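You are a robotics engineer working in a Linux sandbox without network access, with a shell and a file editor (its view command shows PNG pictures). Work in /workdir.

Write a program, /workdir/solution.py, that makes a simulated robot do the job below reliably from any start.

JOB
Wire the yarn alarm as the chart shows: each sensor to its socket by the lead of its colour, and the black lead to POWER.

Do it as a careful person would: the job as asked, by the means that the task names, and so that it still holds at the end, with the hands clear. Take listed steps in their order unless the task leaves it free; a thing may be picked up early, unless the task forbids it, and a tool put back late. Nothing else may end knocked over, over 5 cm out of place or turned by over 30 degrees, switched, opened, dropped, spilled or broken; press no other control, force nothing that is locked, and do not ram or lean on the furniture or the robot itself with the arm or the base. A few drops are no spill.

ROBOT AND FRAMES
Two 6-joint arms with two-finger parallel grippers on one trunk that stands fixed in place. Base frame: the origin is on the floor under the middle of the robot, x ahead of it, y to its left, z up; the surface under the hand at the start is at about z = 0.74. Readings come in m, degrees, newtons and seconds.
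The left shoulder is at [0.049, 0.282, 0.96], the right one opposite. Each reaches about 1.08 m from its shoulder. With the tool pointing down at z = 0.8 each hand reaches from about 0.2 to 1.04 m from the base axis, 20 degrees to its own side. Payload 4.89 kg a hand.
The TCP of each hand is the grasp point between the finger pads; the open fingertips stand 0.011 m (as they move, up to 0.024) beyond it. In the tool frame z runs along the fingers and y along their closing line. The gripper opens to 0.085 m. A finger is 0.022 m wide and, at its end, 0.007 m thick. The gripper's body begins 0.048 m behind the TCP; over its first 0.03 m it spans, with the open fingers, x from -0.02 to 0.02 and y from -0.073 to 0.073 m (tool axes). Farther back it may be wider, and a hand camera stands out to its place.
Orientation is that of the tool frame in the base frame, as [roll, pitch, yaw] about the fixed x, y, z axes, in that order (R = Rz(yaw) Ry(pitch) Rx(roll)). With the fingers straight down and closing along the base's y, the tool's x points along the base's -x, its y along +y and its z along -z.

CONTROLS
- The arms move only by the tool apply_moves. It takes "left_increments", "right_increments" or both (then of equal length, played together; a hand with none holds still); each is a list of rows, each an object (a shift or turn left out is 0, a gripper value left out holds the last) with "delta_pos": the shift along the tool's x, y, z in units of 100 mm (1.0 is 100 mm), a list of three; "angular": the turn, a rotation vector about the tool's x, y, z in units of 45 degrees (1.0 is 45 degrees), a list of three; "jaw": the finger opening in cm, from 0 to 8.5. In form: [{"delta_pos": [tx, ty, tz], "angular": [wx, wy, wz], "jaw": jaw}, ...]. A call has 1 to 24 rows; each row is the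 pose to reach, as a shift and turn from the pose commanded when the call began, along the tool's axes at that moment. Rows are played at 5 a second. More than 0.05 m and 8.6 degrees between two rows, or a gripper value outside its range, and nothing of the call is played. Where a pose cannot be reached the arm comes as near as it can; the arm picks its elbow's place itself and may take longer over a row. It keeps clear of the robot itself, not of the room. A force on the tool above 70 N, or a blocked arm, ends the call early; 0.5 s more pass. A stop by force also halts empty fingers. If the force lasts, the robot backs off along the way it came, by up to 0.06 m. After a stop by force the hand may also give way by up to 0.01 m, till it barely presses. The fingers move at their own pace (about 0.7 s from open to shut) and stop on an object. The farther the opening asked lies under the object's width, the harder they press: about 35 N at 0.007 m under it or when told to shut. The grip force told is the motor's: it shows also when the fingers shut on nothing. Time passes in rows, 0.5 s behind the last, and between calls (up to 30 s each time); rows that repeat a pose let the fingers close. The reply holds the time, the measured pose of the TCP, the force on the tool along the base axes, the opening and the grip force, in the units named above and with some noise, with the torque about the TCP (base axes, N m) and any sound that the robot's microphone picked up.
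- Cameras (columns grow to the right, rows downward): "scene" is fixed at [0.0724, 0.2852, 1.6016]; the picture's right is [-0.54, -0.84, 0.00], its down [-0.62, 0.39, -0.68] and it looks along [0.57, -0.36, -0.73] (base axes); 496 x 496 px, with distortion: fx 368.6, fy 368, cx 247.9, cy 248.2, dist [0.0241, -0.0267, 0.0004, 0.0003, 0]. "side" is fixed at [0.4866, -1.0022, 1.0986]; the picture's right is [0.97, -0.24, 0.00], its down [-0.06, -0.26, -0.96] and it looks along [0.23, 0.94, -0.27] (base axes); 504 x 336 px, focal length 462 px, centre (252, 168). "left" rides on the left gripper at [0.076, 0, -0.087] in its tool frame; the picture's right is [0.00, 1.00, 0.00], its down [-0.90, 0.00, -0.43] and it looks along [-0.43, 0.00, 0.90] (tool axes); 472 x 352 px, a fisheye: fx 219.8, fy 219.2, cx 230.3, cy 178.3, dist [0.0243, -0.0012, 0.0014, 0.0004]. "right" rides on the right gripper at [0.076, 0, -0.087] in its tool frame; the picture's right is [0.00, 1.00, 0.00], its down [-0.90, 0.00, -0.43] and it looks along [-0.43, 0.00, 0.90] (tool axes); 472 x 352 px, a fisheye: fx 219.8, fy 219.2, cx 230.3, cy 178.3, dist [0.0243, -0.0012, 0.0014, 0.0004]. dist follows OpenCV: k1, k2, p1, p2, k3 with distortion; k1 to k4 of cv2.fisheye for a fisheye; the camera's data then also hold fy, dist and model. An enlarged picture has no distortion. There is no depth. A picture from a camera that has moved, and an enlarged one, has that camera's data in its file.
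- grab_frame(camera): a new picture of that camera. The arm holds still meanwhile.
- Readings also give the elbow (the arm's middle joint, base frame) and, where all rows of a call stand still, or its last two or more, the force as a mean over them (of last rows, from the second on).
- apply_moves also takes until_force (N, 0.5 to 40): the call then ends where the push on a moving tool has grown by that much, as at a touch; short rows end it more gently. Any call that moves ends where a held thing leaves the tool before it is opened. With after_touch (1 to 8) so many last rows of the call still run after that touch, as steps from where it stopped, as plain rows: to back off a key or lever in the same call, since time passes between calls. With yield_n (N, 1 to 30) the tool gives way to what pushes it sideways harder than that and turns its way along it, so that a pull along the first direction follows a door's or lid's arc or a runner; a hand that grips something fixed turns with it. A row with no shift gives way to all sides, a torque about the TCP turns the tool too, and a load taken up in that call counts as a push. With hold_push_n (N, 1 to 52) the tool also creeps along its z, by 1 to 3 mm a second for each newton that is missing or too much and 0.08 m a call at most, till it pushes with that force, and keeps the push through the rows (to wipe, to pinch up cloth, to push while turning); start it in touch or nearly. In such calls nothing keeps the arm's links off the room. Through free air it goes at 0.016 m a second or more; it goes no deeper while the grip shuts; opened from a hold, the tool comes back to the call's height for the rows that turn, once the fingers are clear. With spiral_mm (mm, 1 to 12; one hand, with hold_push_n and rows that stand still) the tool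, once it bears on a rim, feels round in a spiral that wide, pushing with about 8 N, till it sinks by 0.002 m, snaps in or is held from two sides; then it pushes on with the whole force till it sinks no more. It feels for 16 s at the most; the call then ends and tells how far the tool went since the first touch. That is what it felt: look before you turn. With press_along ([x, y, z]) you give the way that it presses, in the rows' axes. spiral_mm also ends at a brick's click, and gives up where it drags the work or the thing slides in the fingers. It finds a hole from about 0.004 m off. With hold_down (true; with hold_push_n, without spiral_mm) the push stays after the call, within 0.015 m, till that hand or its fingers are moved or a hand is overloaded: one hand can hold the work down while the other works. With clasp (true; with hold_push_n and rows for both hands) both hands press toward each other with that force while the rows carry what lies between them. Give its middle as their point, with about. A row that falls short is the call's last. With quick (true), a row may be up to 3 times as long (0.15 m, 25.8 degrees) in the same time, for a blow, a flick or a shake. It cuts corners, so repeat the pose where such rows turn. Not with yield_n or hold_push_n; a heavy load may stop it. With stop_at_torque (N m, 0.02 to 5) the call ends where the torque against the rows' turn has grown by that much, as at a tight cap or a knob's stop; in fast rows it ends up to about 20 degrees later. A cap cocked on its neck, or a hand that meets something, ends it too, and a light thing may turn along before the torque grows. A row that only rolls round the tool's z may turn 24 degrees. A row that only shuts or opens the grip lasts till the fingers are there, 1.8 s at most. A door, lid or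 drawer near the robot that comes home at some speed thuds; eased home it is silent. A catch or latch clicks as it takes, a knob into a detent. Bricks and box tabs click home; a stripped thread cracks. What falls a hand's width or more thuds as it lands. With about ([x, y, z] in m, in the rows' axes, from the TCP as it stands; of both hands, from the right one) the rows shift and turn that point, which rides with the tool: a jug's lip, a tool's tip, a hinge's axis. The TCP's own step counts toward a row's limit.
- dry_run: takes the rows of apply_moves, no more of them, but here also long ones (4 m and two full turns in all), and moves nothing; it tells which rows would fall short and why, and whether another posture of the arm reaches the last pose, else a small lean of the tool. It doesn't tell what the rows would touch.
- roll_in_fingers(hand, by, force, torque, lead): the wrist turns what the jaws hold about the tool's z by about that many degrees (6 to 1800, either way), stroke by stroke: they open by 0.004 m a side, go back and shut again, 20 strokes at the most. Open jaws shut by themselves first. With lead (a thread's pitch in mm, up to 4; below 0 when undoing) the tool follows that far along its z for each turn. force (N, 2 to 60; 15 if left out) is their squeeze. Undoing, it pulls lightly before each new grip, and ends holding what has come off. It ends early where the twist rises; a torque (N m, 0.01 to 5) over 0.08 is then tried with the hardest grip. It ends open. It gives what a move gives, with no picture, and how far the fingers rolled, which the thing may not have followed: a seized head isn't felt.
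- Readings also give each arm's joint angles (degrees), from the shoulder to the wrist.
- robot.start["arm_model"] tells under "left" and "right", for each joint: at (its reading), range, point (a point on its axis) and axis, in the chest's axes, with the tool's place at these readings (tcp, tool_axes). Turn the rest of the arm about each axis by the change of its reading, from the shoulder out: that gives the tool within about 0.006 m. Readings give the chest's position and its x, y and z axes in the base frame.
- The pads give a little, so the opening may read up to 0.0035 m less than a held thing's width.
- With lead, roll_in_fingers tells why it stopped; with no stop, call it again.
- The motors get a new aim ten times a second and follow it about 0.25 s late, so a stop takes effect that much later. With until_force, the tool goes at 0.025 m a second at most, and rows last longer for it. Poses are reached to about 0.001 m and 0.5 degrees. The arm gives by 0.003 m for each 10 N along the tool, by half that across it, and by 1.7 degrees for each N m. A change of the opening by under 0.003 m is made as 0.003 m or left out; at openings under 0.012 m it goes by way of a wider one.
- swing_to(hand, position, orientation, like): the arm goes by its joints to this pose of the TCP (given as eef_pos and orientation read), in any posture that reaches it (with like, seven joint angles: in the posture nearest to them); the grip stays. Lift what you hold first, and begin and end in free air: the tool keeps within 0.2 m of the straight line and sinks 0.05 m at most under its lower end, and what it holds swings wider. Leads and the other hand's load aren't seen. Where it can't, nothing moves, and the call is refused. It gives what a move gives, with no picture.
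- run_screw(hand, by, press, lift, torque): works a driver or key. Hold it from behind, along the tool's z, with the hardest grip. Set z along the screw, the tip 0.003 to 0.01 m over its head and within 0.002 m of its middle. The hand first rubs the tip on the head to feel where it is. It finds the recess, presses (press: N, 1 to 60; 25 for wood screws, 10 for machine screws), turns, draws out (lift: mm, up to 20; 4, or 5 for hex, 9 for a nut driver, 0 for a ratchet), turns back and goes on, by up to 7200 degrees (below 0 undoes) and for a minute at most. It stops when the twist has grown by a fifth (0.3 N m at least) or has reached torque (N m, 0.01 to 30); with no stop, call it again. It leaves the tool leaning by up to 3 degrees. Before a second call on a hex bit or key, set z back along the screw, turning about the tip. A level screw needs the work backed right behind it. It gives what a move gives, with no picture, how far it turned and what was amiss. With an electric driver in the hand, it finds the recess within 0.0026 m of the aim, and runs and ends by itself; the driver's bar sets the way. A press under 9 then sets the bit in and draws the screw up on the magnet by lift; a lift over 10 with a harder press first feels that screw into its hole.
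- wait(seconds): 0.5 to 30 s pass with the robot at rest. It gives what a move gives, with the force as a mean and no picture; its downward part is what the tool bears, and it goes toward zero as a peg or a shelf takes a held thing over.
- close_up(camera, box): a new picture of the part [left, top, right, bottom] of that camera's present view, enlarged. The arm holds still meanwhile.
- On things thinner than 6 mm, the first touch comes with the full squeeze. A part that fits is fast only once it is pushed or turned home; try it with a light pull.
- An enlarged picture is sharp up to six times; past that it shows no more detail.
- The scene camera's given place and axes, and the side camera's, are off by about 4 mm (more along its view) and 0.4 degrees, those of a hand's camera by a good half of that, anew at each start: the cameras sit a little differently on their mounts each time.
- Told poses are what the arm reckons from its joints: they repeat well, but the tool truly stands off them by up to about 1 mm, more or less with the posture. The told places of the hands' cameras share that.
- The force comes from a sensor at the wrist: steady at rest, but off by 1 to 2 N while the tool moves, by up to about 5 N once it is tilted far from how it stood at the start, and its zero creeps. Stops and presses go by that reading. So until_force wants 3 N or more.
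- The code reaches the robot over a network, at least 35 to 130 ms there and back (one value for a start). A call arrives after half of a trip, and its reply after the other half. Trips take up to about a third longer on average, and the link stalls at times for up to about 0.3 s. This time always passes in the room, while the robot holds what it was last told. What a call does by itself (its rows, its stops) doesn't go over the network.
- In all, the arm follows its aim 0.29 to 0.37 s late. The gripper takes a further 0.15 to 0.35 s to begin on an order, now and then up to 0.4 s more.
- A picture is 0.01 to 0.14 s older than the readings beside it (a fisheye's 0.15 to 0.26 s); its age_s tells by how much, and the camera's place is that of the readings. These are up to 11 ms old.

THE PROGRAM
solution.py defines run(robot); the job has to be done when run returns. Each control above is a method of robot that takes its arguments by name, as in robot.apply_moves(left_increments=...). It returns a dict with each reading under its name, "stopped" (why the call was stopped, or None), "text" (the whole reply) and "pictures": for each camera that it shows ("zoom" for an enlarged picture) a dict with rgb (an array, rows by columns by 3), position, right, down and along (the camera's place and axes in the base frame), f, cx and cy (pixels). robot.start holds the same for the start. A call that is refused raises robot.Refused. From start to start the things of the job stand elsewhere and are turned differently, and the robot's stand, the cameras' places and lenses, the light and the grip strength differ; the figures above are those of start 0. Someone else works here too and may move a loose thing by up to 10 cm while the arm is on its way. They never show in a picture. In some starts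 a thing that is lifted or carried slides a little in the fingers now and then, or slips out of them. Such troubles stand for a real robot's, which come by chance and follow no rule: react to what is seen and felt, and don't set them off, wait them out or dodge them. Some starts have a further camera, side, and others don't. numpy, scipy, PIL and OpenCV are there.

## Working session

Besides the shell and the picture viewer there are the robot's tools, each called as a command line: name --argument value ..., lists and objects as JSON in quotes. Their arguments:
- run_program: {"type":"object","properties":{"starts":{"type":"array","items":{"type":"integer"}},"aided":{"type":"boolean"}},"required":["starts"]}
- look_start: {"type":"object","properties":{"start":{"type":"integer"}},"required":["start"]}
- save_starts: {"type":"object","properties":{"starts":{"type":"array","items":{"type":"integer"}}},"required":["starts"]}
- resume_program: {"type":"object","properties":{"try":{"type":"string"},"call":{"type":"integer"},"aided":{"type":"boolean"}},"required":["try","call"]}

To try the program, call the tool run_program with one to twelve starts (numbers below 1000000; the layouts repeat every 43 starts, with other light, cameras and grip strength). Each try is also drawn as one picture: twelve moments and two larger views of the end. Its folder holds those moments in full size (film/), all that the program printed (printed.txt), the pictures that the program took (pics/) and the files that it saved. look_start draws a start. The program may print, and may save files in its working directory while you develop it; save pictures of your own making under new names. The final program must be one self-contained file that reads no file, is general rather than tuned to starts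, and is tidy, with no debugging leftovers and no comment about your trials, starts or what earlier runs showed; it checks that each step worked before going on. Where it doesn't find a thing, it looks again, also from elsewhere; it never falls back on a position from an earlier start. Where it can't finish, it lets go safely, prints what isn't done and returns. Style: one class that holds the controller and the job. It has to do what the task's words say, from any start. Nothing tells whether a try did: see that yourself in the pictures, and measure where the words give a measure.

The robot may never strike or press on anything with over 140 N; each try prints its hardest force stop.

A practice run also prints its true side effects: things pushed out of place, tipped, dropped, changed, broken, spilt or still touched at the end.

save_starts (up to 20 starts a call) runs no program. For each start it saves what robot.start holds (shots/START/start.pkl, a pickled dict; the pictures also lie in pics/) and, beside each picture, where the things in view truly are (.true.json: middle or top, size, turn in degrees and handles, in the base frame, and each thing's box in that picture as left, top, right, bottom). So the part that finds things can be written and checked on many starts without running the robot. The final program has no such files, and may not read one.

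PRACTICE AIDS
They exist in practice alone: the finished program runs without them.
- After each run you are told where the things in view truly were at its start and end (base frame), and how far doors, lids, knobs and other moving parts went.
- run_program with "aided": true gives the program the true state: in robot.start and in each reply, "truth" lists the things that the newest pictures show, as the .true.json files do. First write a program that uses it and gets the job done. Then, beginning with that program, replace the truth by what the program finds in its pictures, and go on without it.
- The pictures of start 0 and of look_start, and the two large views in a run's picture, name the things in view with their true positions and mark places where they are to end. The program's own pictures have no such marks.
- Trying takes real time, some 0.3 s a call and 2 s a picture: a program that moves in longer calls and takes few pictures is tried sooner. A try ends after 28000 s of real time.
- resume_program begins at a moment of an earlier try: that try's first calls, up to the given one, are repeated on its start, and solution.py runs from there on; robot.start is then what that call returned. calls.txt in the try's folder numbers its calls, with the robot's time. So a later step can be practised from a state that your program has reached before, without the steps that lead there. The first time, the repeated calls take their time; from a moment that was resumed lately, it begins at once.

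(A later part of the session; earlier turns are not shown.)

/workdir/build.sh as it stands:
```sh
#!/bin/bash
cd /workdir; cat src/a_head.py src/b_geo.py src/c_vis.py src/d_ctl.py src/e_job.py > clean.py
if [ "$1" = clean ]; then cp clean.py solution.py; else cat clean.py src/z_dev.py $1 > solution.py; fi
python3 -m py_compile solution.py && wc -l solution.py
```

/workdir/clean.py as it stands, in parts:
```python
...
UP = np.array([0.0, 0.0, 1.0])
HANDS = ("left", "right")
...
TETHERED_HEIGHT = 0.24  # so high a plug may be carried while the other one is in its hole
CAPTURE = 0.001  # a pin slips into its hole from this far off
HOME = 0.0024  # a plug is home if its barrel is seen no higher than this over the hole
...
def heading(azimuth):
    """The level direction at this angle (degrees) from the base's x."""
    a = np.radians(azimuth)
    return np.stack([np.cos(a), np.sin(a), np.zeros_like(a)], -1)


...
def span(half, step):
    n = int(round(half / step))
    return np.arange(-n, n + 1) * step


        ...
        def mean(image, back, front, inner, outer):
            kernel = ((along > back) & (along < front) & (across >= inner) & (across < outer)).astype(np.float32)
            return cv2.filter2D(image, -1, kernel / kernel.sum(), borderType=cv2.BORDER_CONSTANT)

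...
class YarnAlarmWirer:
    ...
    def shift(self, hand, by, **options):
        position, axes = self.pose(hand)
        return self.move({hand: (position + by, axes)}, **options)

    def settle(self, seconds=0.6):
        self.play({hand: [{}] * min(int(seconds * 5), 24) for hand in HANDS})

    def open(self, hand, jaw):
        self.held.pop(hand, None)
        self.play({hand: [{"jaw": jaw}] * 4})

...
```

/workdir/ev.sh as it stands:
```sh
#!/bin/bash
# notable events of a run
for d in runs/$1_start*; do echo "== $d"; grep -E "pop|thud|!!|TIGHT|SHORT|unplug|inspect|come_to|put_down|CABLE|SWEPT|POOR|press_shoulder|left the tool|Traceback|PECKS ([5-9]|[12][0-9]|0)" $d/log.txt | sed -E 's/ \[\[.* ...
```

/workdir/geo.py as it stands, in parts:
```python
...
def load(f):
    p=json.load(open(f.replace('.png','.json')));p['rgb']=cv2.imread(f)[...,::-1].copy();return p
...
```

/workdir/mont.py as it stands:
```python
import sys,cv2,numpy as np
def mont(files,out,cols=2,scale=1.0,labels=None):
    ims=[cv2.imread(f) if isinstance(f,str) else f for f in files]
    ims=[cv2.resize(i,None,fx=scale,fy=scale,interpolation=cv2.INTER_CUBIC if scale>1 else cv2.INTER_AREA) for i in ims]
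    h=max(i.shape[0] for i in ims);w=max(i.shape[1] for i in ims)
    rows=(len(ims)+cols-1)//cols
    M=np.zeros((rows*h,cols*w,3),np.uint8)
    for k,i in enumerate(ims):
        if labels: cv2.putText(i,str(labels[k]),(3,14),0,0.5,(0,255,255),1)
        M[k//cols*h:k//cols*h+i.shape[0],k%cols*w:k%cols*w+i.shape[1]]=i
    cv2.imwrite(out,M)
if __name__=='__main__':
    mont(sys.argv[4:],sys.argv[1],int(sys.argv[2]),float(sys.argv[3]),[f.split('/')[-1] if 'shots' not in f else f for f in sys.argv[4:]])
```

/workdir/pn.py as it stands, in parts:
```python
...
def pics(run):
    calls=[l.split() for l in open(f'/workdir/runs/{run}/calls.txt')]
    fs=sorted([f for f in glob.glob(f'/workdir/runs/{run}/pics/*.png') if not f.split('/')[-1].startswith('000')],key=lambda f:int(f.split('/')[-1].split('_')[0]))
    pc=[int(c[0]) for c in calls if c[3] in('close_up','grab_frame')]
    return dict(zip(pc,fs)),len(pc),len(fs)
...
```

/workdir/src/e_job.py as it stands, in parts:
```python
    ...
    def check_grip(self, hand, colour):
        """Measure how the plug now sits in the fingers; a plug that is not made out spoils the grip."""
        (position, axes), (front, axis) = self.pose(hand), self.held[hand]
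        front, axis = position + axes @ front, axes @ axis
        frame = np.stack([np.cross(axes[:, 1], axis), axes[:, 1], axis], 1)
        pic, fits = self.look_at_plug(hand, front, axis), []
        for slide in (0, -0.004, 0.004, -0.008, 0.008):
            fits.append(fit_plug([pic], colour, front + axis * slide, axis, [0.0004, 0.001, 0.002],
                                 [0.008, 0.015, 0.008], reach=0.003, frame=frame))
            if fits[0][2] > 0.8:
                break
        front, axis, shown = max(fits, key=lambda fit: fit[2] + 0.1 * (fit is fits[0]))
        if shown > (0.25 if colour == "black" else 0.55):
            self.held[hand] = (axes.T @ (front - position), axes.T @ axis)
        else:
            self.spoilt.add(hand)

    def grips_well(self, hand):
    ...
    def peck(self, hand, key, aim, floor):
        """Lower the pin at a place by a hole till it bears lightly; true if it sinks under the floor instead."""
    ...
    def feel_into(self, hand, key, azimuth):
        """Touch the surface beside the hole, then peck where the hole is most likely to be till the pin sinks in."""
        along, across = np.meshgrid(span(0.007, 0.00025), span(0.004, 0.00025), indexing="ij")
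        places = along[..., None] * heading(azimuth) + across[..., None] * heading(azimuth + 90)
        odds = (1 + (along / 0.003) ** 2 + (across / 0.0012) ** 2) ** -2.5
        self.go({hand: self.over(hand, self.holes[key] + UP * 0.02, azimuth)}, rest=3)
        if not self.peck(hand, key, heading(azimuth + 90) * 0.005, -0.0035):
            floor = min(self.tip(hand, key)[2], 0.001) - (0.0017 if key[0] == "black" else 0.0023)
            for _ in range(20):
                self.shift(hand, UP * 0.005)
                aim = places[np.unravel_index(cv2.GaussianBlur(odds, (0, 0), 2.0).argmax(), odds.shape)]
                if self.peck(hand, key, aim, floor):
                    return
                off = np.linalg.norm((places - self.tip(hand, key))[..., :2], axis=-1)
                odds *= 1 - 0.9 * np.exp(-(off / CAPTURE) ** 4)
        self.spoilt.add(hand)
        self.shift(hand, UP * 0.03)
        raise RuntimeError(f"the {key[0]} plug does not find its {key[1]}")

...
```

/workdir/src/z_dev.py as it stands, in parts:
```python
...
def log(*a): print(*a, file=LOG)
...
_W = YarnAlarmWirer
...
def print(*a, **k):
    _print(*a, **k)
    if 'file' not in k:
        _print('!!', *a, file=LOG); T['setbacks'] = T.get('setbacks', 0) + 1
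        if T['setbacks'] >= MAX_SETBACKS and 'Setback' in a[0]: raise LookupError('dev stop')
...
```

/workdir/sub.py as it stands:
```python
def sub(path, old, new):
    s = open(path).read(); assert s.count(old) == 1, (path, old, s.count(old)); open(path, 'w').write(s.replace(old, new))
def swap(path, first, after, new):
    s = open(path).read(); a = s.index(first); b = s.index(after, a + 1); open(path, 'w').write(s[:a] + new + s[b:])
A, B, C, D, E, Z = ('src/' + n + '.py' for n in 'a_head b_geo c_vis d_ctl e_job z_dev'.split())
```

run_program --starts '[104,105,108,102,133,112,70,71,74,75]'

```text
start 104: the program ran to its end; ended at 966 s after 569 calls; force stops 0; side effects: none; picture: runs/024_start104/film.png
truly, at the start (base frame, m): red lead middle [0.622, -0.387, 0.745]; red plug middle [0.62, -0.279, 0.746], turned 3.0 degrees; red plug middle [0.679, -0.303, 0.746], turned 152.0 degrees; yellow lead middle [0.858, 0.312, 0.743]; yellow plug middle [0.827, 0.207, 0.746], turned 163.0 degrees; yellow plug middle [0.874, 0.204, 0.746], turned 169.0 degrees; blue lead middle [0.641, 0.3, 0.743]; blue plug middle [0.637, 0.191, 0.746], turned -177.0 degrees; blue plug middle [0.684, 0.2, 0.746], turned 18.0 degrees; green lead middle [0.71, 0.347, 0.743]; green plug middle [0.735, 0.24, 0.746], turned 30.0 degrees; green plug middle [0.778, 0.261, 0.746], turned -174.0 degrees; orange lead middle [0.743, -0.4, 0.743]; orange plug middle [0.732, -0.296, 0.746], turned 159.0 degrees; orange plug middle [0.778, -0.292, 0.746], turned 158.0 degrees; power lead middle [0.867, -0.42, 0.742]
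truly, at the end (base frame, m): red lead middle [0.724, 0.021, 0.822]; red plug middle [0.791, 0.086, 0.801], turned -178.0 degrees; red plug middle [0.679, 0.016, 0.791], turned -9.0 degrees; yellow lead middle [0.75, 0.084, 0.85]; yellow plug middle [0.679, 0.059, 0.791], turned 170.0 degrees; yellow plug middle [0.791, 0.018, 0.801], turned 91.0 degrees; blue lead middle [0.751, -0.09, 0.891]; blue plug middle [0.791, -0.05, 0.801], turned 52.0 degrees; blue plug middle [0.679, -0.072, 0.791], turned 172.0 degrees; green lead middle [0.746, -0.128, 0.805]; green plug middle [0.791, -0.118, 0.801], turned 172.0 degrees; green plug middle [0.679, -0.116, 0.791], turned 49.0 degrees; orange lead middle [0.77, -0.087, 0.842]; orange plug middle [0.791, -0.186, 0.801], turned 8.0 degrees; orange plug middle [0.679, -0.028, 0.791], turned 130.0 degrees; power lead middle [0.773, -0.27, 0.782]
All leads are plugged in.
seated 11

start 105: the program ran to its end; ended at 982 s after 562 calls; force stops 0; side effects: none; picture: runs/024_start105/film.png
truly, at the start (base frame, m): red lead middle [0.759, -0.344, 0.743]; red plug middle [0.717, -0.243, 0.746], turned -176.0 degrees; red plug middle [0.764, -0.235, 0.746], turned 32.0 degrees; yellow lead middle [0.955, 0.379, 0.743]; yellow plug middle [0.925, 0.274, 0.746], turned 164.0 degrees; yellow plug middle [0.973, 0.271, 0.746], turned 169.0 degrees; blue lead middle [0.711, 0.414, 0.743]; blue plug middle [0.727, 0.306, 0.746], turned -163.0 degrees; blue plug middle [0.772, 0.323, 0.746], turned 31.0 degrees; green lead middle [0.871, 0.455, 0.743]; green plug middle [0.847, 0.348, 0.746], turned 4.0 degrees; green plug middle [0.894, 0.347, 0.746], turned 160.0 degrees; orange lead middle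 [0.803, -0.271, 0.743]; orange plug middle [0.783, -0.161, 0.746], turned 164.0 degrees; orange plug middle [0.83, -0.171, 0.746], turned 139.0 degrees; power lead middle [0.963, -0.331, 0.742]
truly, at the end (base frame, m): red lead middle [0.845, 0.168, 0.799]; red plug middle [0.891, 0.186, 0.801], turned 15.0 degrees; red plug middle [0.779, 0.116, 0.791], turned 133.0 degrees; yellow lead middle [0.849, 0.183, 0.826]; yellow plug middle [0.779, 0.16, 0.791], turned 172.0 degrees; yellow plug middle [0.891, 0.118, 0.801], turned 92.0 degrees; blue lead middle [0.835, 0.095, 0.823]; blue plug middle [0.779, 0.028, 0.791], turned 173.0 degrees; blue plug middle [0.891, 0.05, 0.801], turned 41.0 degrees; green lead middle [0.85, -0.025, 0.804]; green plug middle [0.891, -0.018, 0.801], turned 171.0 degrees; green plug middle [0.779, -0.016, 0.791], turned 55.0 degrees; orange lead middle [0.868, 0.006, 0.828]; orange plug middle [0.891, -0.086, 0.801], turned 8.0 degrees; orange plug middle [0.779, 0.072, 0.791], turned 143.0 degrees; power lead middle [0.872, -0.171, 0.782]
All leads are plugged in.
seated 11

start 108: the program ran to its end; ended at 943 s after 546 calls; force stops 0; side effects: none; picture: runs/024_start108/film.png
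truly, at the start (base frame, m): red lead middle [0.636, -0.378, 0.743]; red plug middle [0.625, -0.27, 0.746], turned 170.0 degrees; red plug middle [0.672, -0.276, 0.746], turned 159.0 degrees; yellow lead middle [0.87, 0.225, 0.743]; yellow plug middle [0.833, 0.122, 0.746], turned 160.0 degrees; yellow plug middle [0.881, 0.117, 0.746], turned 166.0 degrees; blue lead middle [0.682, 0.327, 0.743]; blue plug middle [0.624, 0.234, 0.746], turned 152.0 degrees; blue plug middle [0.669, 0.218, 0.746], turned -12.0 degrees; green lead middle [0.776, 0.346, 0.743]; green plug middle [0.725, 0.249, 0.746], turned -11.0 degrees; green plug middle [0.771, 0.237, 0.746], turned 145.0 degrees; orange lead middle [0.676, -0.457, 0.743]; orange plug middle [0.66, -0.349, 0.746], turned 169.0 degrees; orange plug middle [0.708, -0.352, 0.746], turned 155.0 degrees; power lead middle [0.832, -0.391, 0.742]
truly, at the end (base frame, m): red lead middle [0.748, 0.016, 0.83]; red plug middle [0.679, 0.016, 0.791], turned 124.0 degrees; red plug middle [0.791, 0.086, 0.801], turned 7.0 degrees; yellow lead middle [0.753, 0.08, 0.828]; yellow plug middle [0.679, 0.06, 0.791], turned 170.0 degrees; yellow plug middle [0.791, 0.018, 0.801], turned 90.0 degrees; blue lead middle [0.736, -0.004, 0.847]; blue plug middle [0.679, -0.072, 0.791], turned 168.0 degrees; blue plug middle [0.791, -0.05, 0.801], turned 43.0 degrees; green lead middle [0.733, -0.073, 0.834]; green plug middle [0.679, -0.116, 0.791], turned 61.0 degrees; green plug middle [0.791, -0.118, 0.801], turned 170.0 degrees; orange lead middle [0.772, -0.095, 0.839]; orange plug middle [0.791, -0.186, 0.801], turned 10.0 degrees; orange plug middle [0.679, -0.028, 0.791], turned 138.0 degrees; power lead middle [0.774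, -0.268, 0.781]
All leads are plugged in.
seated 11

start 102: the program ran to its end; ended at 1301 s after 739 calls; force stops 0; side effects: none; picture: runs/024_start102/film.png
truly, at the start (base frame, m): red lead middle [0.677, -0.311, 0.744]; red plug middle [0.681, -0.204, 0.746], turned -18.0 degrees; red plug middle [0.728, -0.212, 0.746], turned -18.0 degrees; yellow lead middle [0.878, 0.459, 0.743]; yellow plug middle [0.854, 0.352, 0.746], turned 167.0 degrees; yellow plug middle [0.902, 0.352, 0.746], turned 173.0 degrees; blue lead middle [0.756, 0.501, 0.743]; blue plug middle [0.682, 0.42, 0.746], turned 138.0 degrees; blue plug middle [0.724, 0.396, 0.746], turned -24.0 degrees; green lead middle [0.716, 0.411, 0.748]; green plug middle [0.696, 0.304, 0.746], turned 7.0 degrees; green plug middle [0.743, 0.308, 0.746], turned -176.0 degrees; orange lead middle [0.717, -0.232, 0.743]; orange plug middle [0.704, -0.123, 0.746], turned 167.0 degrees; orange plug middle [0.753, -0.128, 0.746], turned 157.0 degrees; power lead middle [0.924, -0.275, 0.742]
truly, at the end (base frame, m): red lead middle [0.794, 0.218, 0.799]; red plug middle [0.841, 0.236, 0.801], turned 14.0 degrees; red plug middle [0.729, 0.166, 0.791], turned 132.0 degrees; yellow lead middle [0.799, 0.236, 0.83]; yellow plug middle [0.73, 0.21, 0.791], turned -179.0 degrees; yellow plug middle [0.841, 0.168, 0.801], turned 84.0 degrees; blue lead middle [0.789, 0.141, 0.862]; blue plug middle [0.729, 0.078, 0.791], turned 164.0 degrees; blue plug middle [0.841, 0.1, 0.801], turned 41.0 degrees; green lead middle [0.796, 0.017, 0.8]; green plug middle [0.841, 0.032, 0.801], turned 174.0 degrees; green plug middle [0.729, 0.034, 0.791], turned 28.0 degrees; orange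 lead middle [0.799, 0.057, 0.879]; orange plug middle [0.729, 0.122, 0.791], turned 121.0 degrees; orange plug middle [0.841, -0.036, 0.801], turned 20.0 degrees; power lead middle [0.822, -0.12, 0.782]
Setback: the yellow plug does not go home in its socket.
Setback: the green plug does not go home in its socket.
All leads are plugged in.
seated 11

start 133: the program ran to its end; ended at 895 s after 520 calls; force stops 0; side effects: none; picture: runs/024_start133/film.png
truly, at the start (base frame, m): red lead middle [0.636, -0.378, 0.741]; red plug middle [0.669, -0.273, 0.746], turned -30.0 degrees; red plug middle [0.71, -0.298, 0.746], turned -30.0 degrees; yellow lead middle [0.868, 0.411, 0.743]; yellow plug middle [0.878, 0.302, 0.746], turned 174.0 degrees; yellow plug middle [0.923, 0.316, 0.746], turned -169.0 degrees; blue lead middle [0.698, 0.373, 0.743]; blue plug middle [0.679, 0.265, 0.746], turned 175.0 degrees; blue plug middle [0.727, 0.267, 0.746], turned 10.0 degrees; green lead middle [0.813, 0.351, 0.743]; green plug middle [0.784, 0.245, 0.746], turned 1.0 degrees; green plug middle [0.831, 0.243, 0.746], turned 145.0 degrees; orange lead middle [0.805, -0.372, 0.743]; orange plug middle [0.758, -0.274, 0.746], turned -173.0 degrees; orange plug middle [0.804, -0.263, 0.746], turned 173.0 degrees; power lead middle [0.892, -0.36, 0.742]
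truly, at the end (base frame, m): red lead middle [0.795, 0.118, 0.799]; red plug middle [0.841, 0.136, 0.801], turned 19.0 degrees; red plug middle [0.729, 0.066, 0.791], turned 118.0 degrees; yellow lead middle [0.799, 0.132, 0.825]; yellow plug middle [0.729, 0.109, 0.792], turned 169.0 degrees; yellow plug middle [0.841, 0.068, 0.801], turned 93.0 degrees; blue lead middle [0.789, 0.037, 0.87]; blue plug middle [0.729, -0.022, 0.791], turned 164.0 degrees; blue plug middle [0.841, 0.0, 0.801], turned 45.0 degrees; green lead middle [0.797, -0.079, 0.805]; green plug middle [0.841, -0.068, 0.801], turned 172.0 degrees; green plug middle [0.729, -0.066, 0.791], turned 50.0 degrees; orange lead middle [0.788, -0.052, 0.879]; orange plug middle [0.729, 0.022, 0.791], turned 121.0 degrees; orange plug middle [0.841, -0.136, 0.801], turned 10.0 degrees; power lead middle [0.824, -0.22, 0.783]
All leads are plugged in.
seated 11

start 112: the program ran to its end; ended at 973 s after 563 calls; force stops 0; side effects: none; picture: runs/024_start112/film.png
truly, at the start (base frame, m): red lead middle [0.702, -0.402, 0.744]; red plug middle [0.665, -0.309, 0.746], turned 5.0 degrees; red plug middle [0.713, -0.283, 0.746], turned 177.0 degrees; yellow lead middle [0.975, 0.308, 0.743]; yellow plug middle [0.92, 0.213, 0.746], turned 150.0 degrees; yellow plug middle [0.966, 0.199, 0.746], turned 156.0 degrees; blue lead middle [0.711, 0.296, 0.743]; blue plug middle [0.684, 0.19, 0.746], turned 170.0 degrees; blue plug middle [0.732, 0.189, 0.746], turned 6.0 degrees; green lead middle [0.848, 0.293, 0.743]; green plug middle [0.806, 0.191, 0.746], turned -5.0 degrees; green plug middle [0.853, 0.183, 0.746], turned 151.0 degrees; orange lead middle [0.71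, -0.466, 0.743]; orange plug middle [0.706, -0.357, 0.746], turned 169.0 degrees; orange plug middle [0.751, -0.365, 0.746], turned 165.0 degrees; power lead middle [0.894, -0.407, 0.742]
truly, at the end (base frame, m): red lead middle [0.793, 0.069, 0.8]; red plug middle [0.841, 0.086, 0.801], turned 16.0 degrees; red plug middle [0.729, 0.016, 0.791], turned 125.0 degrees; yellow lead middle [0.797, 0.045, 0.895]; yellow plug middle [0.841, 0.018, 0.801], turned 105.0 degrees; yellow plug middle [0.729, 0.06, 0.791], turned 164.0 degrees; blue lead middle [0.786, -0.004, 0.834]; blue plug middle [0.729, -0.072, 0.791], turned 165.0 degrees; blue plug middle [0.841, -0.05, 0.801], turned 42.0 degrees; green lead middle [0.783, -0.074, 0.829]; green plug middle [0.729, -0.116, 0.791], turned 60.0 degrees; green plug middle [0.841, -0.118, 0.801], turned 170.0 degrees; orange lead middle [0.823, -0.096, 0.836]; orange plug middle [0.841, -0.186, 0.801], turned 10.0 degrees; orange plug middle [0.729, -0.028, 0.791], turned 136.0 degrees; power lead middle [0.824, -0.269, 0.782]
All leads are plugged in.
seated 11

start 70: the program ran to its end; ended at 962 s after 553 calls; force stops 0; side effects: none; picture: runs/024_start70/film.png
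truly, at the start (base frame, m): red lead middle [0.622, -0.376, 0.743]; red plug middle [0.624, -0.266, 0.746], turned 161.0 degrees; red plug middle [0.671, -0.278, 0.746], turned 9.0 degrees; yellow lead middle [0.896, 0.38, 0.743]; yellow plug middle [0.872, 0.273, 0.746], turned 167.0 degrees; yellow plug middle [0.92, 0.273, 0.746], turned 173.0 degrees; blue lead middle [0.612, 0.353, 0.743]; blue plug middle [0.631, 0.245, 0.746], turned -162.0 degrees; blue plug middle [0.676, 0.264, 0.746], turned 33.0 degrees; green lead middle [0.795, 0.392, 0.743]; green plug middle [0.75, 0.292, 0.746], turned -7.0 degrees; green plug middle [0.797, 0.282, 0.746], turned 149.0 degrees; orange lead middle [0.72, -0.366, 0.743]; orange plug middle [0.708, -0.257, 0.746], turned 167.0 degrees; orange plug middle [0.756, -0.262, 0.746], turned 154.0 degrees; power lead middle [0.854, -0.374, 0.742]
truly, at the end (base frame, m): red lead middle [0.751, 0.064, 0.833]; red plug middle [0.679, 0.066, 0.791], turned 124.0 degrees; red plug middle [0.791, 0.136, 0.801], turned 3.0 degrees; yellow lead middle [0.744, 0.087, 0.896]; yellow plug middle [0.791, 0.068, 0.801], turned 105.0 degrees; yellow plug middle [0.679, 0.11, 0.791], turned 162.0 degrees; blue lead middle [0.735, 0.047, 0.847]; blue plug middle [0.679, -0.022, 0.791], turned 167.0 degrees; blue plug middle [0.791, 0.0, 0.801], turned 44.0 degrees; green lead middle [0.75, -0.075, 0.803]; green plug middle [0.791, -0.068, 0.801], turned 167.0 degrees; green plug middle [0.679, -0.066, 0.791], turned 52.0 degrees; orange lead middle [0.768, -0.046, 0.829]; orange plug middle [0.791, -0.136, 0.801], turned 5.0 degrees; orange plug middle [0.679, 0.022, 0.791], turned 134.0 degrees; power lead middle [0.773, -0.219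, 0.781]
All leads are plugged in.
seated 11

start 71: the program ran to its end; ended at 1199 s after 677 calls; force stops 0; side effects: none; picture: runs/024_start71/film.png
truly, at the start (base frame, m): red lead middle [0.67, -0.334, 0.743]; red plug middle [0.676, -0.225, 0.746], turned 159.0 degrees; red plug middle [0.722, -0.238, 0.746], turned 7.0 degrees; yellow lead middle [0.86, 0.417, 0.744]; yellow plug middle [0.894, 0.322, 0.747], turned -165.0 degrees; yellow plug middle [0.932, 0.337, 0.747], turned 10.0 degrees; blue lead middle [0.636, 0.367, 0.741]; blue plug middle [0.671, 0.263, 0.746], turned -148.0 degrees; blue plug middle [0.712, 0.288, 0.746], turned -149.0 degrees; green lead middle [0.822, 0.401, 0.745]; green plug middle [0.772, 0.304, 0.747], turned 165.0 degrees; green plug middle [0.819, 0.291, 0.747], turned 163.0 degrees; orange lead middle [0.902, -0.253, 0.743]; orange plug middle [0.886, -0.145, 0.746], turned 170.0 degrees; orange plug middle [0.934, -0.148, 0.746], turned 153.0 degrees; power lead middle [0.871, -0.298, 0.744]
truly, at the end (base frame, m): red lead middle [0.798, 0.168, 0.802]; red plug middle [0.841, 0.186, 0.801], turned 4.0 degrees; red plug middle [0.729, 0.116, 0.791], turned 131.0 degrees; yellow lead middle [0.791, 0.163, 0.802]; yellow plug middle [0.841, 0.118, 0.801], turned -49.0 degrees; yellow plug middle [0.729, 0.16, 0.791], turned -17.0 degrees; blue lead middle [0.804, 0.005, 0.887]; blue plug middle [0.841, 0.05, 0.801], turned 63.0 degrees; blue plug middle [0.729, 0.028, 0.791], turned 161.0 degrees; green lead middle [0.795, -0.03, 0.803]; green plug middle [0.841, -0.018, 0.801], turned 169.0 degrees; green plug middle [0.729, -0.016, 0.791], turned 49.0 degrees; orange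 lead middle [0.781, -0.021, 0.875]; orange plug middle [0.841, -0.086, 0.801], turned 15.0 degrees; orange plug middle [0.729, 0.072, 0.791], turned 144.0 degrees; power lead middle [0.824, -0.17, 0.783]
Setback: the orange plug does not find its sensor.
All leads are plugged in.
seated 11

start 74: the program ran to its end; ended at 1009 s after 570 calls; force stops 0; side effects: none; picture: runs/024_start74/film.png
truly, at the start (base frame, m): red lead middle [0.669, -0.252, 0.743]; red plug middle [0.614, -0.157, 0.746], turned -168.0 degrees; red plug middle [0.66, -0.143, 0.746], turned 38.0 degrees; yellow lead middle [0.848, 0.476, 0.743]; yellow plug middle [0.841, 0.366, 0.746], turned 176.0 degrees; yellow plug middle [0.889, 0.374, 0.746], turned -178.0 degrees; blue lead middle [0.617, 0.403, 0.743]; blue plug middle [0.636, 0.295, 0.746], turned -164.0 degrees; blue plug middle [0.68, 0.313, 0.746], turned 30.0 degrees; green lead middle [0.761, 0.482, 0.743]; green plug middle [0.742, 0.374, 0.746], turned 7.0 degrees; green plug middle [0.79, 0.376, 0.746], turned 163.0 degrees; orange lead middle [0.76, -0.274, 0.743]; orange plug middle [0.708, -0.178, 0.746], turned -172.0 degrees; orange plug middle [0.755, -0.165, 0.746], turned 176.0 degrees; power lead middle [0.833, -0.256, 0.742]
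truly, at the end (base frame, m): red lead middle [0.747, 0.219, 0.801]; red plug middle [0.791, 0.236, 0.801], turned 6.0 degrees; red plug middle [0.679, 0.166, 0.791], turned 132.0 degrees; yellow lead middle [0.75, 0.234, 0.828]; yellow plug middle [0.679, 0.21, 0.791], turned 178.0 degrees; yellow plug middle [0.791, 0.168, 0.801], turned 88.0 degrees; blue lead middle [0.736, 0.145, 0.835]; blue plug middle [0.679, 0.078, 0.791], turned 162.0 degrees; blue plug middle [0.791, 0.1, 0.801], turned 42.0 degrees; green lead middle [0.733, 0.075, 0.828]; green plug middle [0.679, 0.034, 0.791], turned 59.0 degrees; green plug middle [0.791, 0.032, 0.801], turned 173.0 degrees; orange lead middle [0.771, 0.054, 0.836]; orange plug middle [0.791, -0.036, 0.801], turned 8.0 degrees; orange plug middle [0.679, 0.122, 0.791], turned 131.0 degrees; power lead middle [0.774, -0.119, 0.783]
All leads are plugged in.
seated 11

start 75: the program ran to its end; ended at 871 s after 512 calls; force stops 0; side effects: none; picture: runs/024_start75/film.png
truly, at the start (base frame, m): red lead middle [0.6, -0.258, 0.742]; red plug middle [0.618, -0.15, 0.746], turned -22.0 degrees; red plug middle [0.662, -0.168, 0.746], turned -22.0 degrees; yellow lead middle [0.727, 0.502, 0.743]; yellow plug middle [0.696, 0.396, 0.746], turned 157.0 degrees; yellow plug middle [0.744, 0.395, 0.746], turned 163.0 degrees; blue lead middle [0.641, 0.392, 0.743]; blue plug middle [0.618, 0.285, 0.746], turned 173.0 degrees; blue plug middle [0.666, 0.285, 0.746], turned 8.0 degrees; green lead middle [0.748, 0.424, 0.743]; green plug middle [0.75, 0.314, 0.746], turned -166.0 degrees; green plug middle [0.796, 0.326, 0.746], turned -166.0 degrees; orange lead middle [0.727, -0.328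, 0.743]; orange plug middle [0.707, -0.22, 0.746], turned 172.0 degrees; orange plug middle [0.755, -0.222, 0.746], turned 158.0 degrees; power lead middle [0.846, -0.316, 0.742]
truly, at the end (base frame, m): red lead middle [0.745, 0.168, 0.799]; red plug middle [0.791, 0.186, 0.801], turned 19.0 degrees; red plug middle [0.679, 0.116, 0.791], turned 124.0 degrees; yellow lead middle [0.751, 0.186, 0.833]; yellow plug middle [0.679, 0.16, 0.791], turned 180.0 degrees; yellow plug middle [0.791, 0.118, 0.801], turned 84.0 degrees; blue lead middle [0.752, 0.011, 0.891]; blue plug middle [0.791, 0.05, 0.801], turned 53.0 degrees; blue plug middle [0.679, 0.028, 0.791], turned 168.0 degrees; green lead middle [0.733, 0.026, 0.847]; green plug middle [0.679, -0.016, 0.791], turned 67.0 degrees; green plug middle [0.791, -0.018, 0.801], turned 165.0 degrees; orange lead middle [0.739, 0.0, 0.879]; orange plug middle [0.679, 0.072, 0.791], turned 131.0 degrees; orange plug middle [0.791, -0.086, 0.801], turned 10.0 degrees; power lead middle [0.773, -0.17, 0.782]
All leads are plugged in.
seated 11
```

```bash
cd /workdir && cp clean.py good_024.py && cp -r src src_024 && ./ev.sh 024 100 | grep -v "inspect\|All leads"; grep -B3 -A12 "does not go home" runs/024_start102/log.txt | grep -v "fit" | cut -c1-150 | head -0; grep -E -B9 "does not go home" runs/024_start102/log.txt | grep -v " fit " | cut -c1-160
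```

```text
== runs/024_start102
   #50 grip right [ 0.7  0.5 36.2] ang 35.2 POOR 0.0128 
#50 t=92 put_down right red
#111 t=209 press_shoulder right ('red', 'sensor') 20.0
   PECKS 14 ('yellow', 'socket') left
#283 t=512 press_shoulder left ('yellow', 'socket') -10.0
!! Setback: the yellow plug does not go home in its socket.
   SWEPT ('yellow', 'socket') [170]
#401 t=727 press_shoulder right ('green', 'socket') 10.0
!! Setback: the green plug does not go home in its socket.
   SWEPT ('green', 'socket') [-170]
   PECKS 9 ('blue', 'socket') left
   PECKS 6 ('orange', 'sensor') right
== runs/024_start104
   #423 CABLE ('orange', 'sensor') 119
   SWEPT ('orange', 'sensor') [119]
   PECKS 7 ('orange', 'socket') left
== runs/024_start105
   #222 grip left [ 1.6 -0.6 37.5] ang 35.5 POOR 0.0129 
#222 t=400 put_down left green
   #440 CABLE ('orange', 'sensor') 118
   SWEPT ('orange', 'sensor') [118]
== runs/024_start108
== runs/024_start112
   #135 grip left [14.1 -0.3 18.2] ang 91.8 POOR 0.0128 
#135 t=245 put_down left yellow
== runs/024_start133
   #402 CABLE ('orange', 'sensor') 119
   SWEPT ('orange', 'sensor') [119]
   TIGHT #423 right [-1.  6. 12. 18. 24. 30. 37. 44. 51.]
   TIGHT #488 right [-0.  6. 12. 18. 24. 27. 31. 37. 42.]
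== runs/024_start70
   #160 CABLE ('yellow', 'sensor') 103
   SWEPT ('yellow', 'sensor') [103]
#201 t=367 press_shoulder left ('yellow', 'socket') -10.0
   #421 CABLE ('orange', 'sensor') 117
   SWEPT ('orange', 'sensor') [117]
== runs/024_start71
   #414 CABLE ('orange', 'sensor') -56
   SWEPT ('orange', 'sensor') [-56]
   PECKS 20 ('orange', 'sensor') right
!! Setback: the orange plug does not find its sensor.
   SWEPT ('orange', 'sensor') [-56]
   PECKS 5 ('black', 'socket') right
== runs/024_start74
#85 t=163 press_shoulder right ('red', 'sensor') 10.0
   PECKS 5 ('yellow', 'socket') left
#381 t=697 press_shoulder left ('blue', 'socket') -10.0
   PECKS 6 ('orange', 'sensor') right
#465 t=848 press_shoulder right ('orange', 'sensor') 10.0
== runs/024_start75
   #286 left 40 | stopped in row 15 (left hand): F | None [0.724, 0.2098, 0.8368] F [-1.6, -0.3, -0.5] 0.0068
   push False False
   standing 5.8
#289 t=525 draw_out left ('yellow', 'socket') -10.0 0.005838522528314849
   #290 left 6 |  | None [0.7193, 0.2106, 0.8197] F [-0.7, -1.4, -1.4] 0.024
   #293 grip left [11.3 -0.7 33.3] ang 35.0 ok 0.0128 
!! Setback: the yellow plug does not go home in its socket.
--
   #404 right 40 | stopped in row 18 (right hand): F | None [0.7223, 0.0321, 0.8356] F [-4.2, -0.9, 2.4] 0.0068
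   push False False
   standing 4.9
#407 t=741 draw_out right ('green', 'socket') 10.0 0.0049239559931546495
   #408 right 6 |  | None [0.7189, 0.0306, 0.8188] F [-0.4, 0.7, 0.5] 0.024
   #411 grip right [11.5  0.3 33.5] ang 35.7 ok 0.0128 
!! Setback: the green plug does not go home in its socket.
```

```bash
cd /workdir && sed -n '/take_other_end left yellow/,/pick_up blue/p' runs/024_start102/log.txt | grep -v " fit " | cut -c1-330 | grep -v "^#.*\(take_other\|push_home\|pick_up\)" | head -60; grep origin runs/024_start102/log.txt | cut -c1-220;  python3 - <<'EOF'
import cv2,pn
from mont import mont
d,_,_=pn.pics('024_start102')
ks=[k for k in d if 208<k<310 or 370<k<412]
print(ks)
mont([cv2.imread(d[k]) for k in ks[:12]],'v/a.png',6,.6,ks)
EOF
```

```text
   #180 grip right [10.7  0.5 31.5] ang 39.6 ok 0.0128 
#180 t=330 plug_in_next yellow
   #186 grip right [10.4  0.1 31.2] ang 39.6 ok 0.0128 
#187 t=344 feel_into right ('yellow', 'sensor') 50.0
   PECKS 3 ('yellow', 'sensor') right [[-4.2, 3.2, 0.1], [0.3, -0.6, -0.2], [1.1, 0.7, 0.2], [-0.7, -1.3, -2.7]]
   #204 right 28 |  | snap [0.8325, 0.156, 0.82] F [-3.3, -1.7, 24.6] 0.0128
   push True front h 49.5
   standing 0.1
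#211 t=388 plug_in_next yellow
   #215 grip left [ 3.2 -1.3 34.8] ang 35.3 ok 0.0128 
#216 t=395 feel_into left ('yellow', 'socket') -10.0
   PECKS 14 ('yellow', 'socket') left [[1.0, 4.0, -0.4], [0.5, 0.3, -0.3], [-1.1, 0.4, -0.3], [2.3, -0.8, -1.0], [0.3, -0.2, -0.2], [-1.9, 0.5, -0.3], [1.7, -0.5, -0.9], [-1.0, -1.0, -0.2], [-2.4, 0.6, -0.3], [2.2, -0.3, -1.2], [1.1, 0.7, -0.2], [-0.5, 1.3, -0.4], [0.9, -0.8, -0.2], [-2.8, 0.5, -0.2], [3.0, -1.1, -3.6]]
   #281 left 28 |  | None [0.7155, 0.2117, 0.8088] F [-4.8, -1.4, 25.7] 0.0128
   push False front h 38.7
#283 t=512 press_shoulder left ('yellow', 'socket') -10.0
   #286 left 40 | stopped in row 15 (left hand): F | None [0.724, 0.2098, 0.8368] F [-1.6, -0.3, -0.5] 0.0068
   push False False
   standing 5.8
#289 t=525 draw_out left ('yellow', 'socket') -10.0 0.005838522528314849
   #290 left 6 |  | None [0.7193, 0.2106, 0.8197] F [-0.7, -1.4, -1.4] 0.024
   #293 grip left [11.3 -0.7 33.3] ang 35.0 ok 0.0128 
!! Setback: the yellow plug does not go home in its socket.
#295 t=538 plug_in_next yellow
   #299 grip left [11.5 -0.6 33.7] ang 34.9 ok 0.0128 
   #301 left 4 |  | None [0.7325, 0.2098, 0.8436] F [-0.9, -0.8, -2.2] 0.0128
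   #302 left 4 |  | None [0.7319, 0.2079, 0.8303] F [-0.5, -1.0, -1.5] 0.0128
   #303 left 4 |  | None [0.6752, 0.2185, 0.8291] F [0.0, -1.4, -2.3] 0.0128
   #306 grip left [11.3 -0.7 33.5] ang 34.7 ok 0.0128 
   SWEPT ('yellow', 'socket') [170]
#307 t=556 feel_into left ('yellow', 'socket') -10.0
   PECKS 1 ('yellow', 'socket') left [[0.8, 4.6, -0.2], [-0.1, 0.2, -2.6]]
   #316 left 28 |  | snap [0.7192, 0.2112, 0.8131] F [-3.4, -0.6, 24.6] 0.0128
   push True front h 39.0
   standing 0.7
   plugs [([-0.031, 0.194, 0.006], -85, False), ([0.015, 0.198, 0.006], -85, False)] -> ('left', array([-0.031,  0.194,  0.006]), (55.0, 1, np.False_))
   #339 left 4 |  | None [0.694, 0.3233, 0.7641] F [0.7, 3.3, -4.0] 0.0244
   #342 grip left [ 3.5  0.3 35.6] ang 35.0 ok 0.0128 
   #359 grip right [11.  -0.  30.8] ang 39.4 ok 0.0128 
#359 t=645 plug_in_next green
   #365 grip left [ 2.9 -0.9 34.6] ang 35.3 ok 0.0128 
#366 t=661 feel_into left ('green', 'sensor') -10.0
   PECKS 1 ('green', 'sensor') left [[1.0, 5.0, 0.1], [-0.3, -0.1, -2.7]]
   #375 left 28 |  | snap [0.8236, 0.0343, 0.8186] F [-4.2, 0.1, 21.2] 0.0128
   push True front h 48.9
   standing 0.2
#382 t=693 plug_in_next green
   #386 grip right [11.4  0.  31. ] ang 39.9 ok 0.0128 
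#387 t=700 feel_into right ('green', 'socket') 10.0
   PECKS 1 ('green', 'socket') right [[-0.2, 4.4, 0.2], [0.7, 0.4, -3.5]]
   #400 right 28 | stopped in row 16 (right hand): F | None [0.7187, 0.0312, 0.8159] F [0.8, 0.2, 2.8] 0.0128
   push False front h 44.8
#401 t=727 press_shoulder right ('green', 'socket') 10.0
   #404 right 40 | stopped in row 18 (right hand): F | None [0.7223, 0.0321, 0.8356] F [-4.2, -0.9, 2.4] 0.0068
   push False False
   standing 4.9
#407 t=741 draw_out right ('green', 'socket') 10.0 0.0049239559931546495
   #408 right 6 |  | None [0.7189, 0.0306, 0.8188] F [-0.4, 0.7, 0.5] 0.024
   #411 grip right [11.5  0.3 33.5] ang 35.7 ok 0.0128 
!! Setback: the green plug does not go home in its socket.
#413 t=754 plug_in_next green
   origin [0.7288 0.0986 0.7402] -0.036219841065616265 mounts {'left': array([ 0.5, -1.3, -1. , -1.4,  1.2, -2. ]), 'right': array([-2.1, -0. ,  0.8, -3. , -0.5,  1.7])} chart [ 0.2611  0.1691 -0.0002] -19.70983085423589
[215, 216, 289, 293, 299, 300, 306, 307, 379, 386, 387, 407, 411]
```

View /workdir/v/a.png

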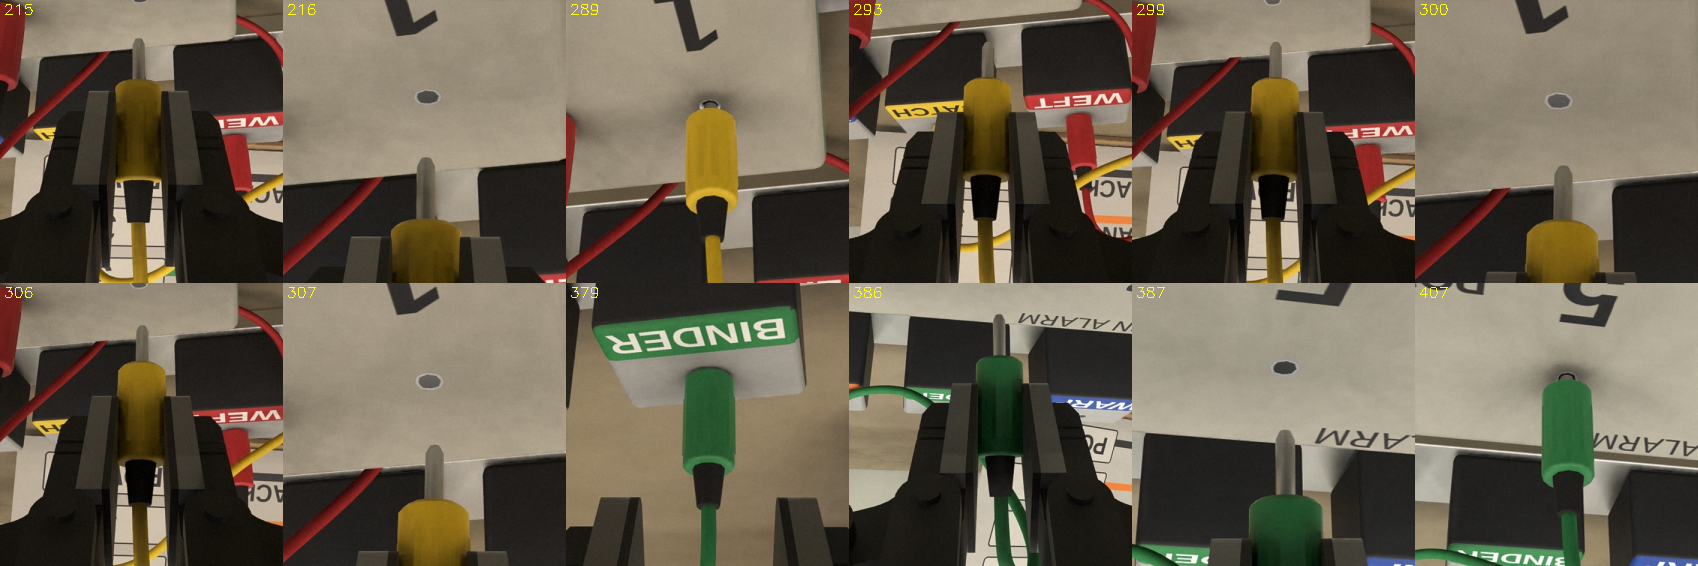

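```bash
cd /workdir && cat > t_peck.py <<'EOF'
import glob,re,numpy as np,ast,collections
rows=[];cnt=collections.Counter();fin=[]
for f in sorted(glob.glob('runs/02[234]_*/log.txt')):
    L=open(f).read()
    for m in re.finditer(r"feel_into (\w+) \('(\w+)', '(\w+)'\) (\S+)\n(?:.*\n)*?\s+PECKS (\d+) .*? (\[\[.*\]\])",L):
        P=np.array(ast.literal_eval(m[6])); n=len(P)-1; cnt[n]+=1
        if n>=20: print(f,m[2],m[3],m[4],P.tolist()); continue
        a=np.radians(float(m[4])); R=np.array([[np.cos(a),np.sin(a)],[-np.sin(a),np.cos(a)]])
        fin.append([*R@P[-1,:2],m[2]=='black',m[1]=='left',m[3]=='sensor',float(m[4])])
        for p in P[1:-1]: rows.append((np.linalg.norm(p[:2]-P[-1,:2]),P[0,2]-p[2],m[2]=='black'))
print(sorted(cnt.items()))
rows=np.array(rows);fin=np.array(fin)
for lo,hi in ((0,1),(1,1.4),(1.4,1.8),(1.8,2.2),(2.2,2.6),(2.6,3),(3,3.5),(3.5,9)):
    d=rows[(rows[:,0]>=lo)&(rows[:,0]<hi)&(rows[:,2]==0),1]; print(lo,hi,len(d),np.percentile(d,[10,30,50,70,90]).round(1) if len(d) else '')
for h in (0,1):
  for s in (0,1):
    k=(fin[:,3]==h)&(fin[:,4]==s)&(fin[:,2]==0); print('left' if h else 'right','sensor' if s else 'socket',k.sum(),fin[k,:2].mean(0).round(2),fin[k,:2].std(0).round(2))
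k=fin[:,5]>35; print('az50',fin[k,:2].round(1).tolist())
EOF
python3 t_peck.py
```

```text
runs/022_start47/log.txt red sensor 10.0 [[-0.9, 4.9, -0.8], [-0.0, 0.2, -0.9], [-1.2, -0.4, -0.9], [1.5, 0.1, -0.9], [-1.7, 0.0, -1.1], [0.1, -0.9, -0.9], [2.4, 0.5, -1.0], [-2.5, -0.5, -1.0], [0.9, 1.0, -1.2], [-0.3, 0.7, -1.1], [3.5, 1.0, -0.9], [1.3, -1.2, -1.1], [-0.9, -1.2, -1.1], [-3.1, -0.2, -1.1], [2.6, -1.0, -1.3], [-1.4, 1.8, -1.1], [-3.8, -1.3, -1.0], [2.1, 1.5, -1.0], [-1.7, -1.4, -1.1], [3.7, -0.2, -1.4], [-2.4, 0.6, -1.2]]
runs/022_start53/log.txt yellow socket -10.0 [[1.1, 4.6, -0.3], [-0.5, -0.1, -0.3], [1.9, -0.4, 0.8], [0.9, 0.4, 0.7], [-1.6, 0.7, 0.7], [0.7, -1.0, 0.8], [-2.0, 0.1, 0.6], [0.0, 0.5, 0.6], [3.6, -0.8, 0.8], [-3.5, 1.6, 0.6], [-0.7, -0.8, 0.7], [-2.8, 0.1, 0.7], [2.9, 0.7, 0.9], [-0.3, 1.1, 0.6], [2.2, -1.4, 0.6], [-3.8, 0.6, 0.6], [1.5, 0.9, 0.6], [-1.6, 1.4, 0.6], [-1.8, -0.9, 0.6], [4.4, 0.3, 0.7], [0.5, -2.0, 0.6]]
runs/024_start71/log.txt orange sensor 10.0 [[-0.6, 5.6, 0.3], [-0.2, 0.4, 0.3], [1.5, 0.4, 0.3], [-0.9, -0.8, 0.1], [-2.0, 0.4, -0.0], [0.4, -0.9, 0.2], [-2.7, -0.8, 0.1], [3.2, 0.6, -1.1], [0.1, 0.4, 0.3], [2.9, -0.1, -0.6], [3.1, -0.3, -0.6], [2.5, -0.4, -0.5], [2.3, 0.6, -0.5], [-1.1, -0.4, 0.5], [1.4, 1.9, 0.3], [0.9, -0.3, 0.2], [-3.3, 0.2, 0.1], [-1.3, 1.7, 0.2], [-3.9, -1.1, -0.1], [-2.0, -1.2, 0.1], [4.1, 1.0, -0.9]]
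[(1, 338), (2, 18), (3, 21), (4, 8), (5, 8), (6, 2), (7, 1), (9, 1), (10, 1), (14, 1), (20, 3)]
0 1 35 [0.6 0.8 0.9 1.  1.1]
1 1.4 27 [0.6 0.8 0.8 1.  1.1]
1.4 1.8 13 [-0.   0.4  0.5  0.5  0.6]
1.8 2.2 13 [-0.2 -0.   0.1  0.1  0.2]
2.2 2.6 25 [-0.4 -0.2 -0.1  0.1  0.2]
2.6 3 16 [-0.2 -0.2 -0.1  0.   0. ]
3 3.5 11 [-0.5 -0.4 -0.1 -0.1 -0.1]
3.5 9 17 [-0.2 -0.2 -0.1  0.   0.1]
right socket 77 [0.16 0.05] [0.84 0.32]
right sensor 113 [0.16 0.  ] [0.84 0.29]
left socket 100 [0.08 0.05] [1.03 0.31]
left sensor 76 [-0.08  0.16] [0.63 0.25]
az50 [[-1.4, -0.3], [-0.5, -0.4], [-1.3, -0.0], [0.5, 0.2], [1.4, 0.2], [-0.3, 0.3], [-0.5, -0.2], [0.7, 0.4], [-0.4, 0.5], [-0.3, 0.2]]
```

```bash
cd /workdir && python3 - <<'EOF'
from sub import *
sub(A, "CAPTURE = 0.001  # a pin slips into its hole from this far off", "CAPTURE, RIM = 0.001, 0.0017  # from so far off a pin slips into its hole, and from so far it dips at the rim")
swap(E, "        if not self.peck(hand, key, heading(azimuth + 90)", "        self.spoilt.add(hand)\n        self.shift(hand, UP * 0.03)", '''        if not self.peck(hand, key, heading(azimuth + 90) * 0.005, -0.0035):
            surface = min(self.tip(hand, key)[2], 0.001)
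            for _ in range(16):
                self.shift(hand, UP * 0.005)
                aim = places[np.unravel_index(cv2.GaussianBlur(odds, (0, 0), 2.0).argmax(), odds.shape)]
                if self.peck(hand, key, aim, surface - (0.0017 if key[0] == "black" else 0.0023)):
                    return
                tip = self.tip(hand, key)
                off = np.linalg.norm((places - tip)[..., :2], axis=-1)
                caught, dipping = np.exp(-(off / CAPTURE) ** 4), np.exp(-(off / RIM) ** 4)
                odds *= (dipping + 0.05) * (1 - 0.7 * caught) if tip[2] < surface - 0.00045 else 1 - 0.95 * dipping
''')
sub(E, "span(0.007, 0.00025), span(0.004, 0.00025)", "span(0.008, 0.00025), span(0.004, 0.00025)")
EOF
cat > src/x2.py <<'EOF'

# ---- dev: fault injection (drops), one a lead
MAX_SETBACKS = 45
DONE = set()
def drop(s, hand, tag):
    if tag in DONE or hand not in s.held: return
    DONE.add(tag); log('#%d INJECT' % s.robot.n, tag, hand)
    s.robot.apply_moves(**{hand + '_increments': [{'jaw': 3.0}] * 8}); s.robot.apply_moves(**{hand + '_increments': [{'jaw': 0.0}] * 5})
    s.settle()
_wire = _W.wire
def wire(s, c): s.colour = c; return _wire(s, c)
_W.wire = wire
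_hang = _W.hang
def hang(s, h, calm):
    r = _hang(s, h, calm)
    if s.colour == 'red': drop(s, h, 'hang')
    return r
_W.hang = hang
_abreast = _W.abreast
def abreast(s):
    _abreast(s)
    if s.colour == 'yellow': drop(s, HANDS[int(s.origin[0] * 1e5) % 2], 'abreast')
_W.abreast = abreast
_clear = _W.clear_hole
def clear(s, h, key, az):
    if key == ('green', 'socket') or key == ('orange', 'sensor') or key[0] == 'black': drop(s, h, key)
    return _clear(s, h, key, az)
_W.clear_hole = clear
EOF
./build.sh src/x2.py; for f in runs/022*/log.txt; do echo -n "$f " | cut -c15-17 | tr -d '\n'; grep -o "origin \[[^]]*\]" $f | cut -c8-26 | tr '\n' ' '; done
```

```text
1373 solution.py
44/[ 0.6783 -0.1003  0 45/[ 0.6798 -0.0495  0 47/[0.7291 0.0002 0.74 48/[ 0.7796 -0.0498  0 49/[ 0.7793 -0.0016  0 50/[ 0.6786 -0.0498  0 52/[0.7295 0.049  0.74 53/[ 0.7287 -0.0501  0 55/[ 0.68   -0.0488  0 56/[0.6797 0.0007 0.74 57/[0.6787 0.0491 0.74 58/[0.7286 0.0007 0.74 
```

```bash
cd /workdir && for f in runs/020*/log.txt; do echo -n "$f " | cut -c15-17 | tr -d '\n'; grep -o "origin \[[^]]*\]" $f | cut -c8-24 | tr '\n' ' '; done; ls shots | tr '\n' ' '; python3 - <<'EOF'
import json,glob,collections
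d=collections.defaultdict(list)
for f in glob.glob('shots/*/'):
    for t in glob.glob(f+'**/*.true.json',recursive=True):
        j=json.load(open(t)); j=j if isinstance(j,list) else j.get('things',j)
        x=[o for o in j if 'box' in o['name'].lower() or 'alarm' in o['name'].lower()]
        if x: d[tuple(round(v,2) for v in (x[0].get('centre') or x[0].get('middle') or x[0].get('top'))[:2])].append(int(f.split('/')[1])); break
for k in sorted(d): print(k,sorted(d[k]))
EOF
```

```text
0/l[ 0.6792 -0.0509  11/[0.6785 0.0006 0. 21/[0.7285 0.0011 0. 23/[0.6788 0.0993 0. 3/l[ 0.6784 -0.1003  30/[0.7783 0.0994 0. 36/[ 0.78   -0.1     8/l[ 0.7803 -0.0505  0 1 10 11 12 13 14 15 16 17 18 19 2 20 21 22 23 24 25 26 27 28 29 3 30 31 32 33 34 35 36 37 38 39 4 5 6 7 8 9 
```

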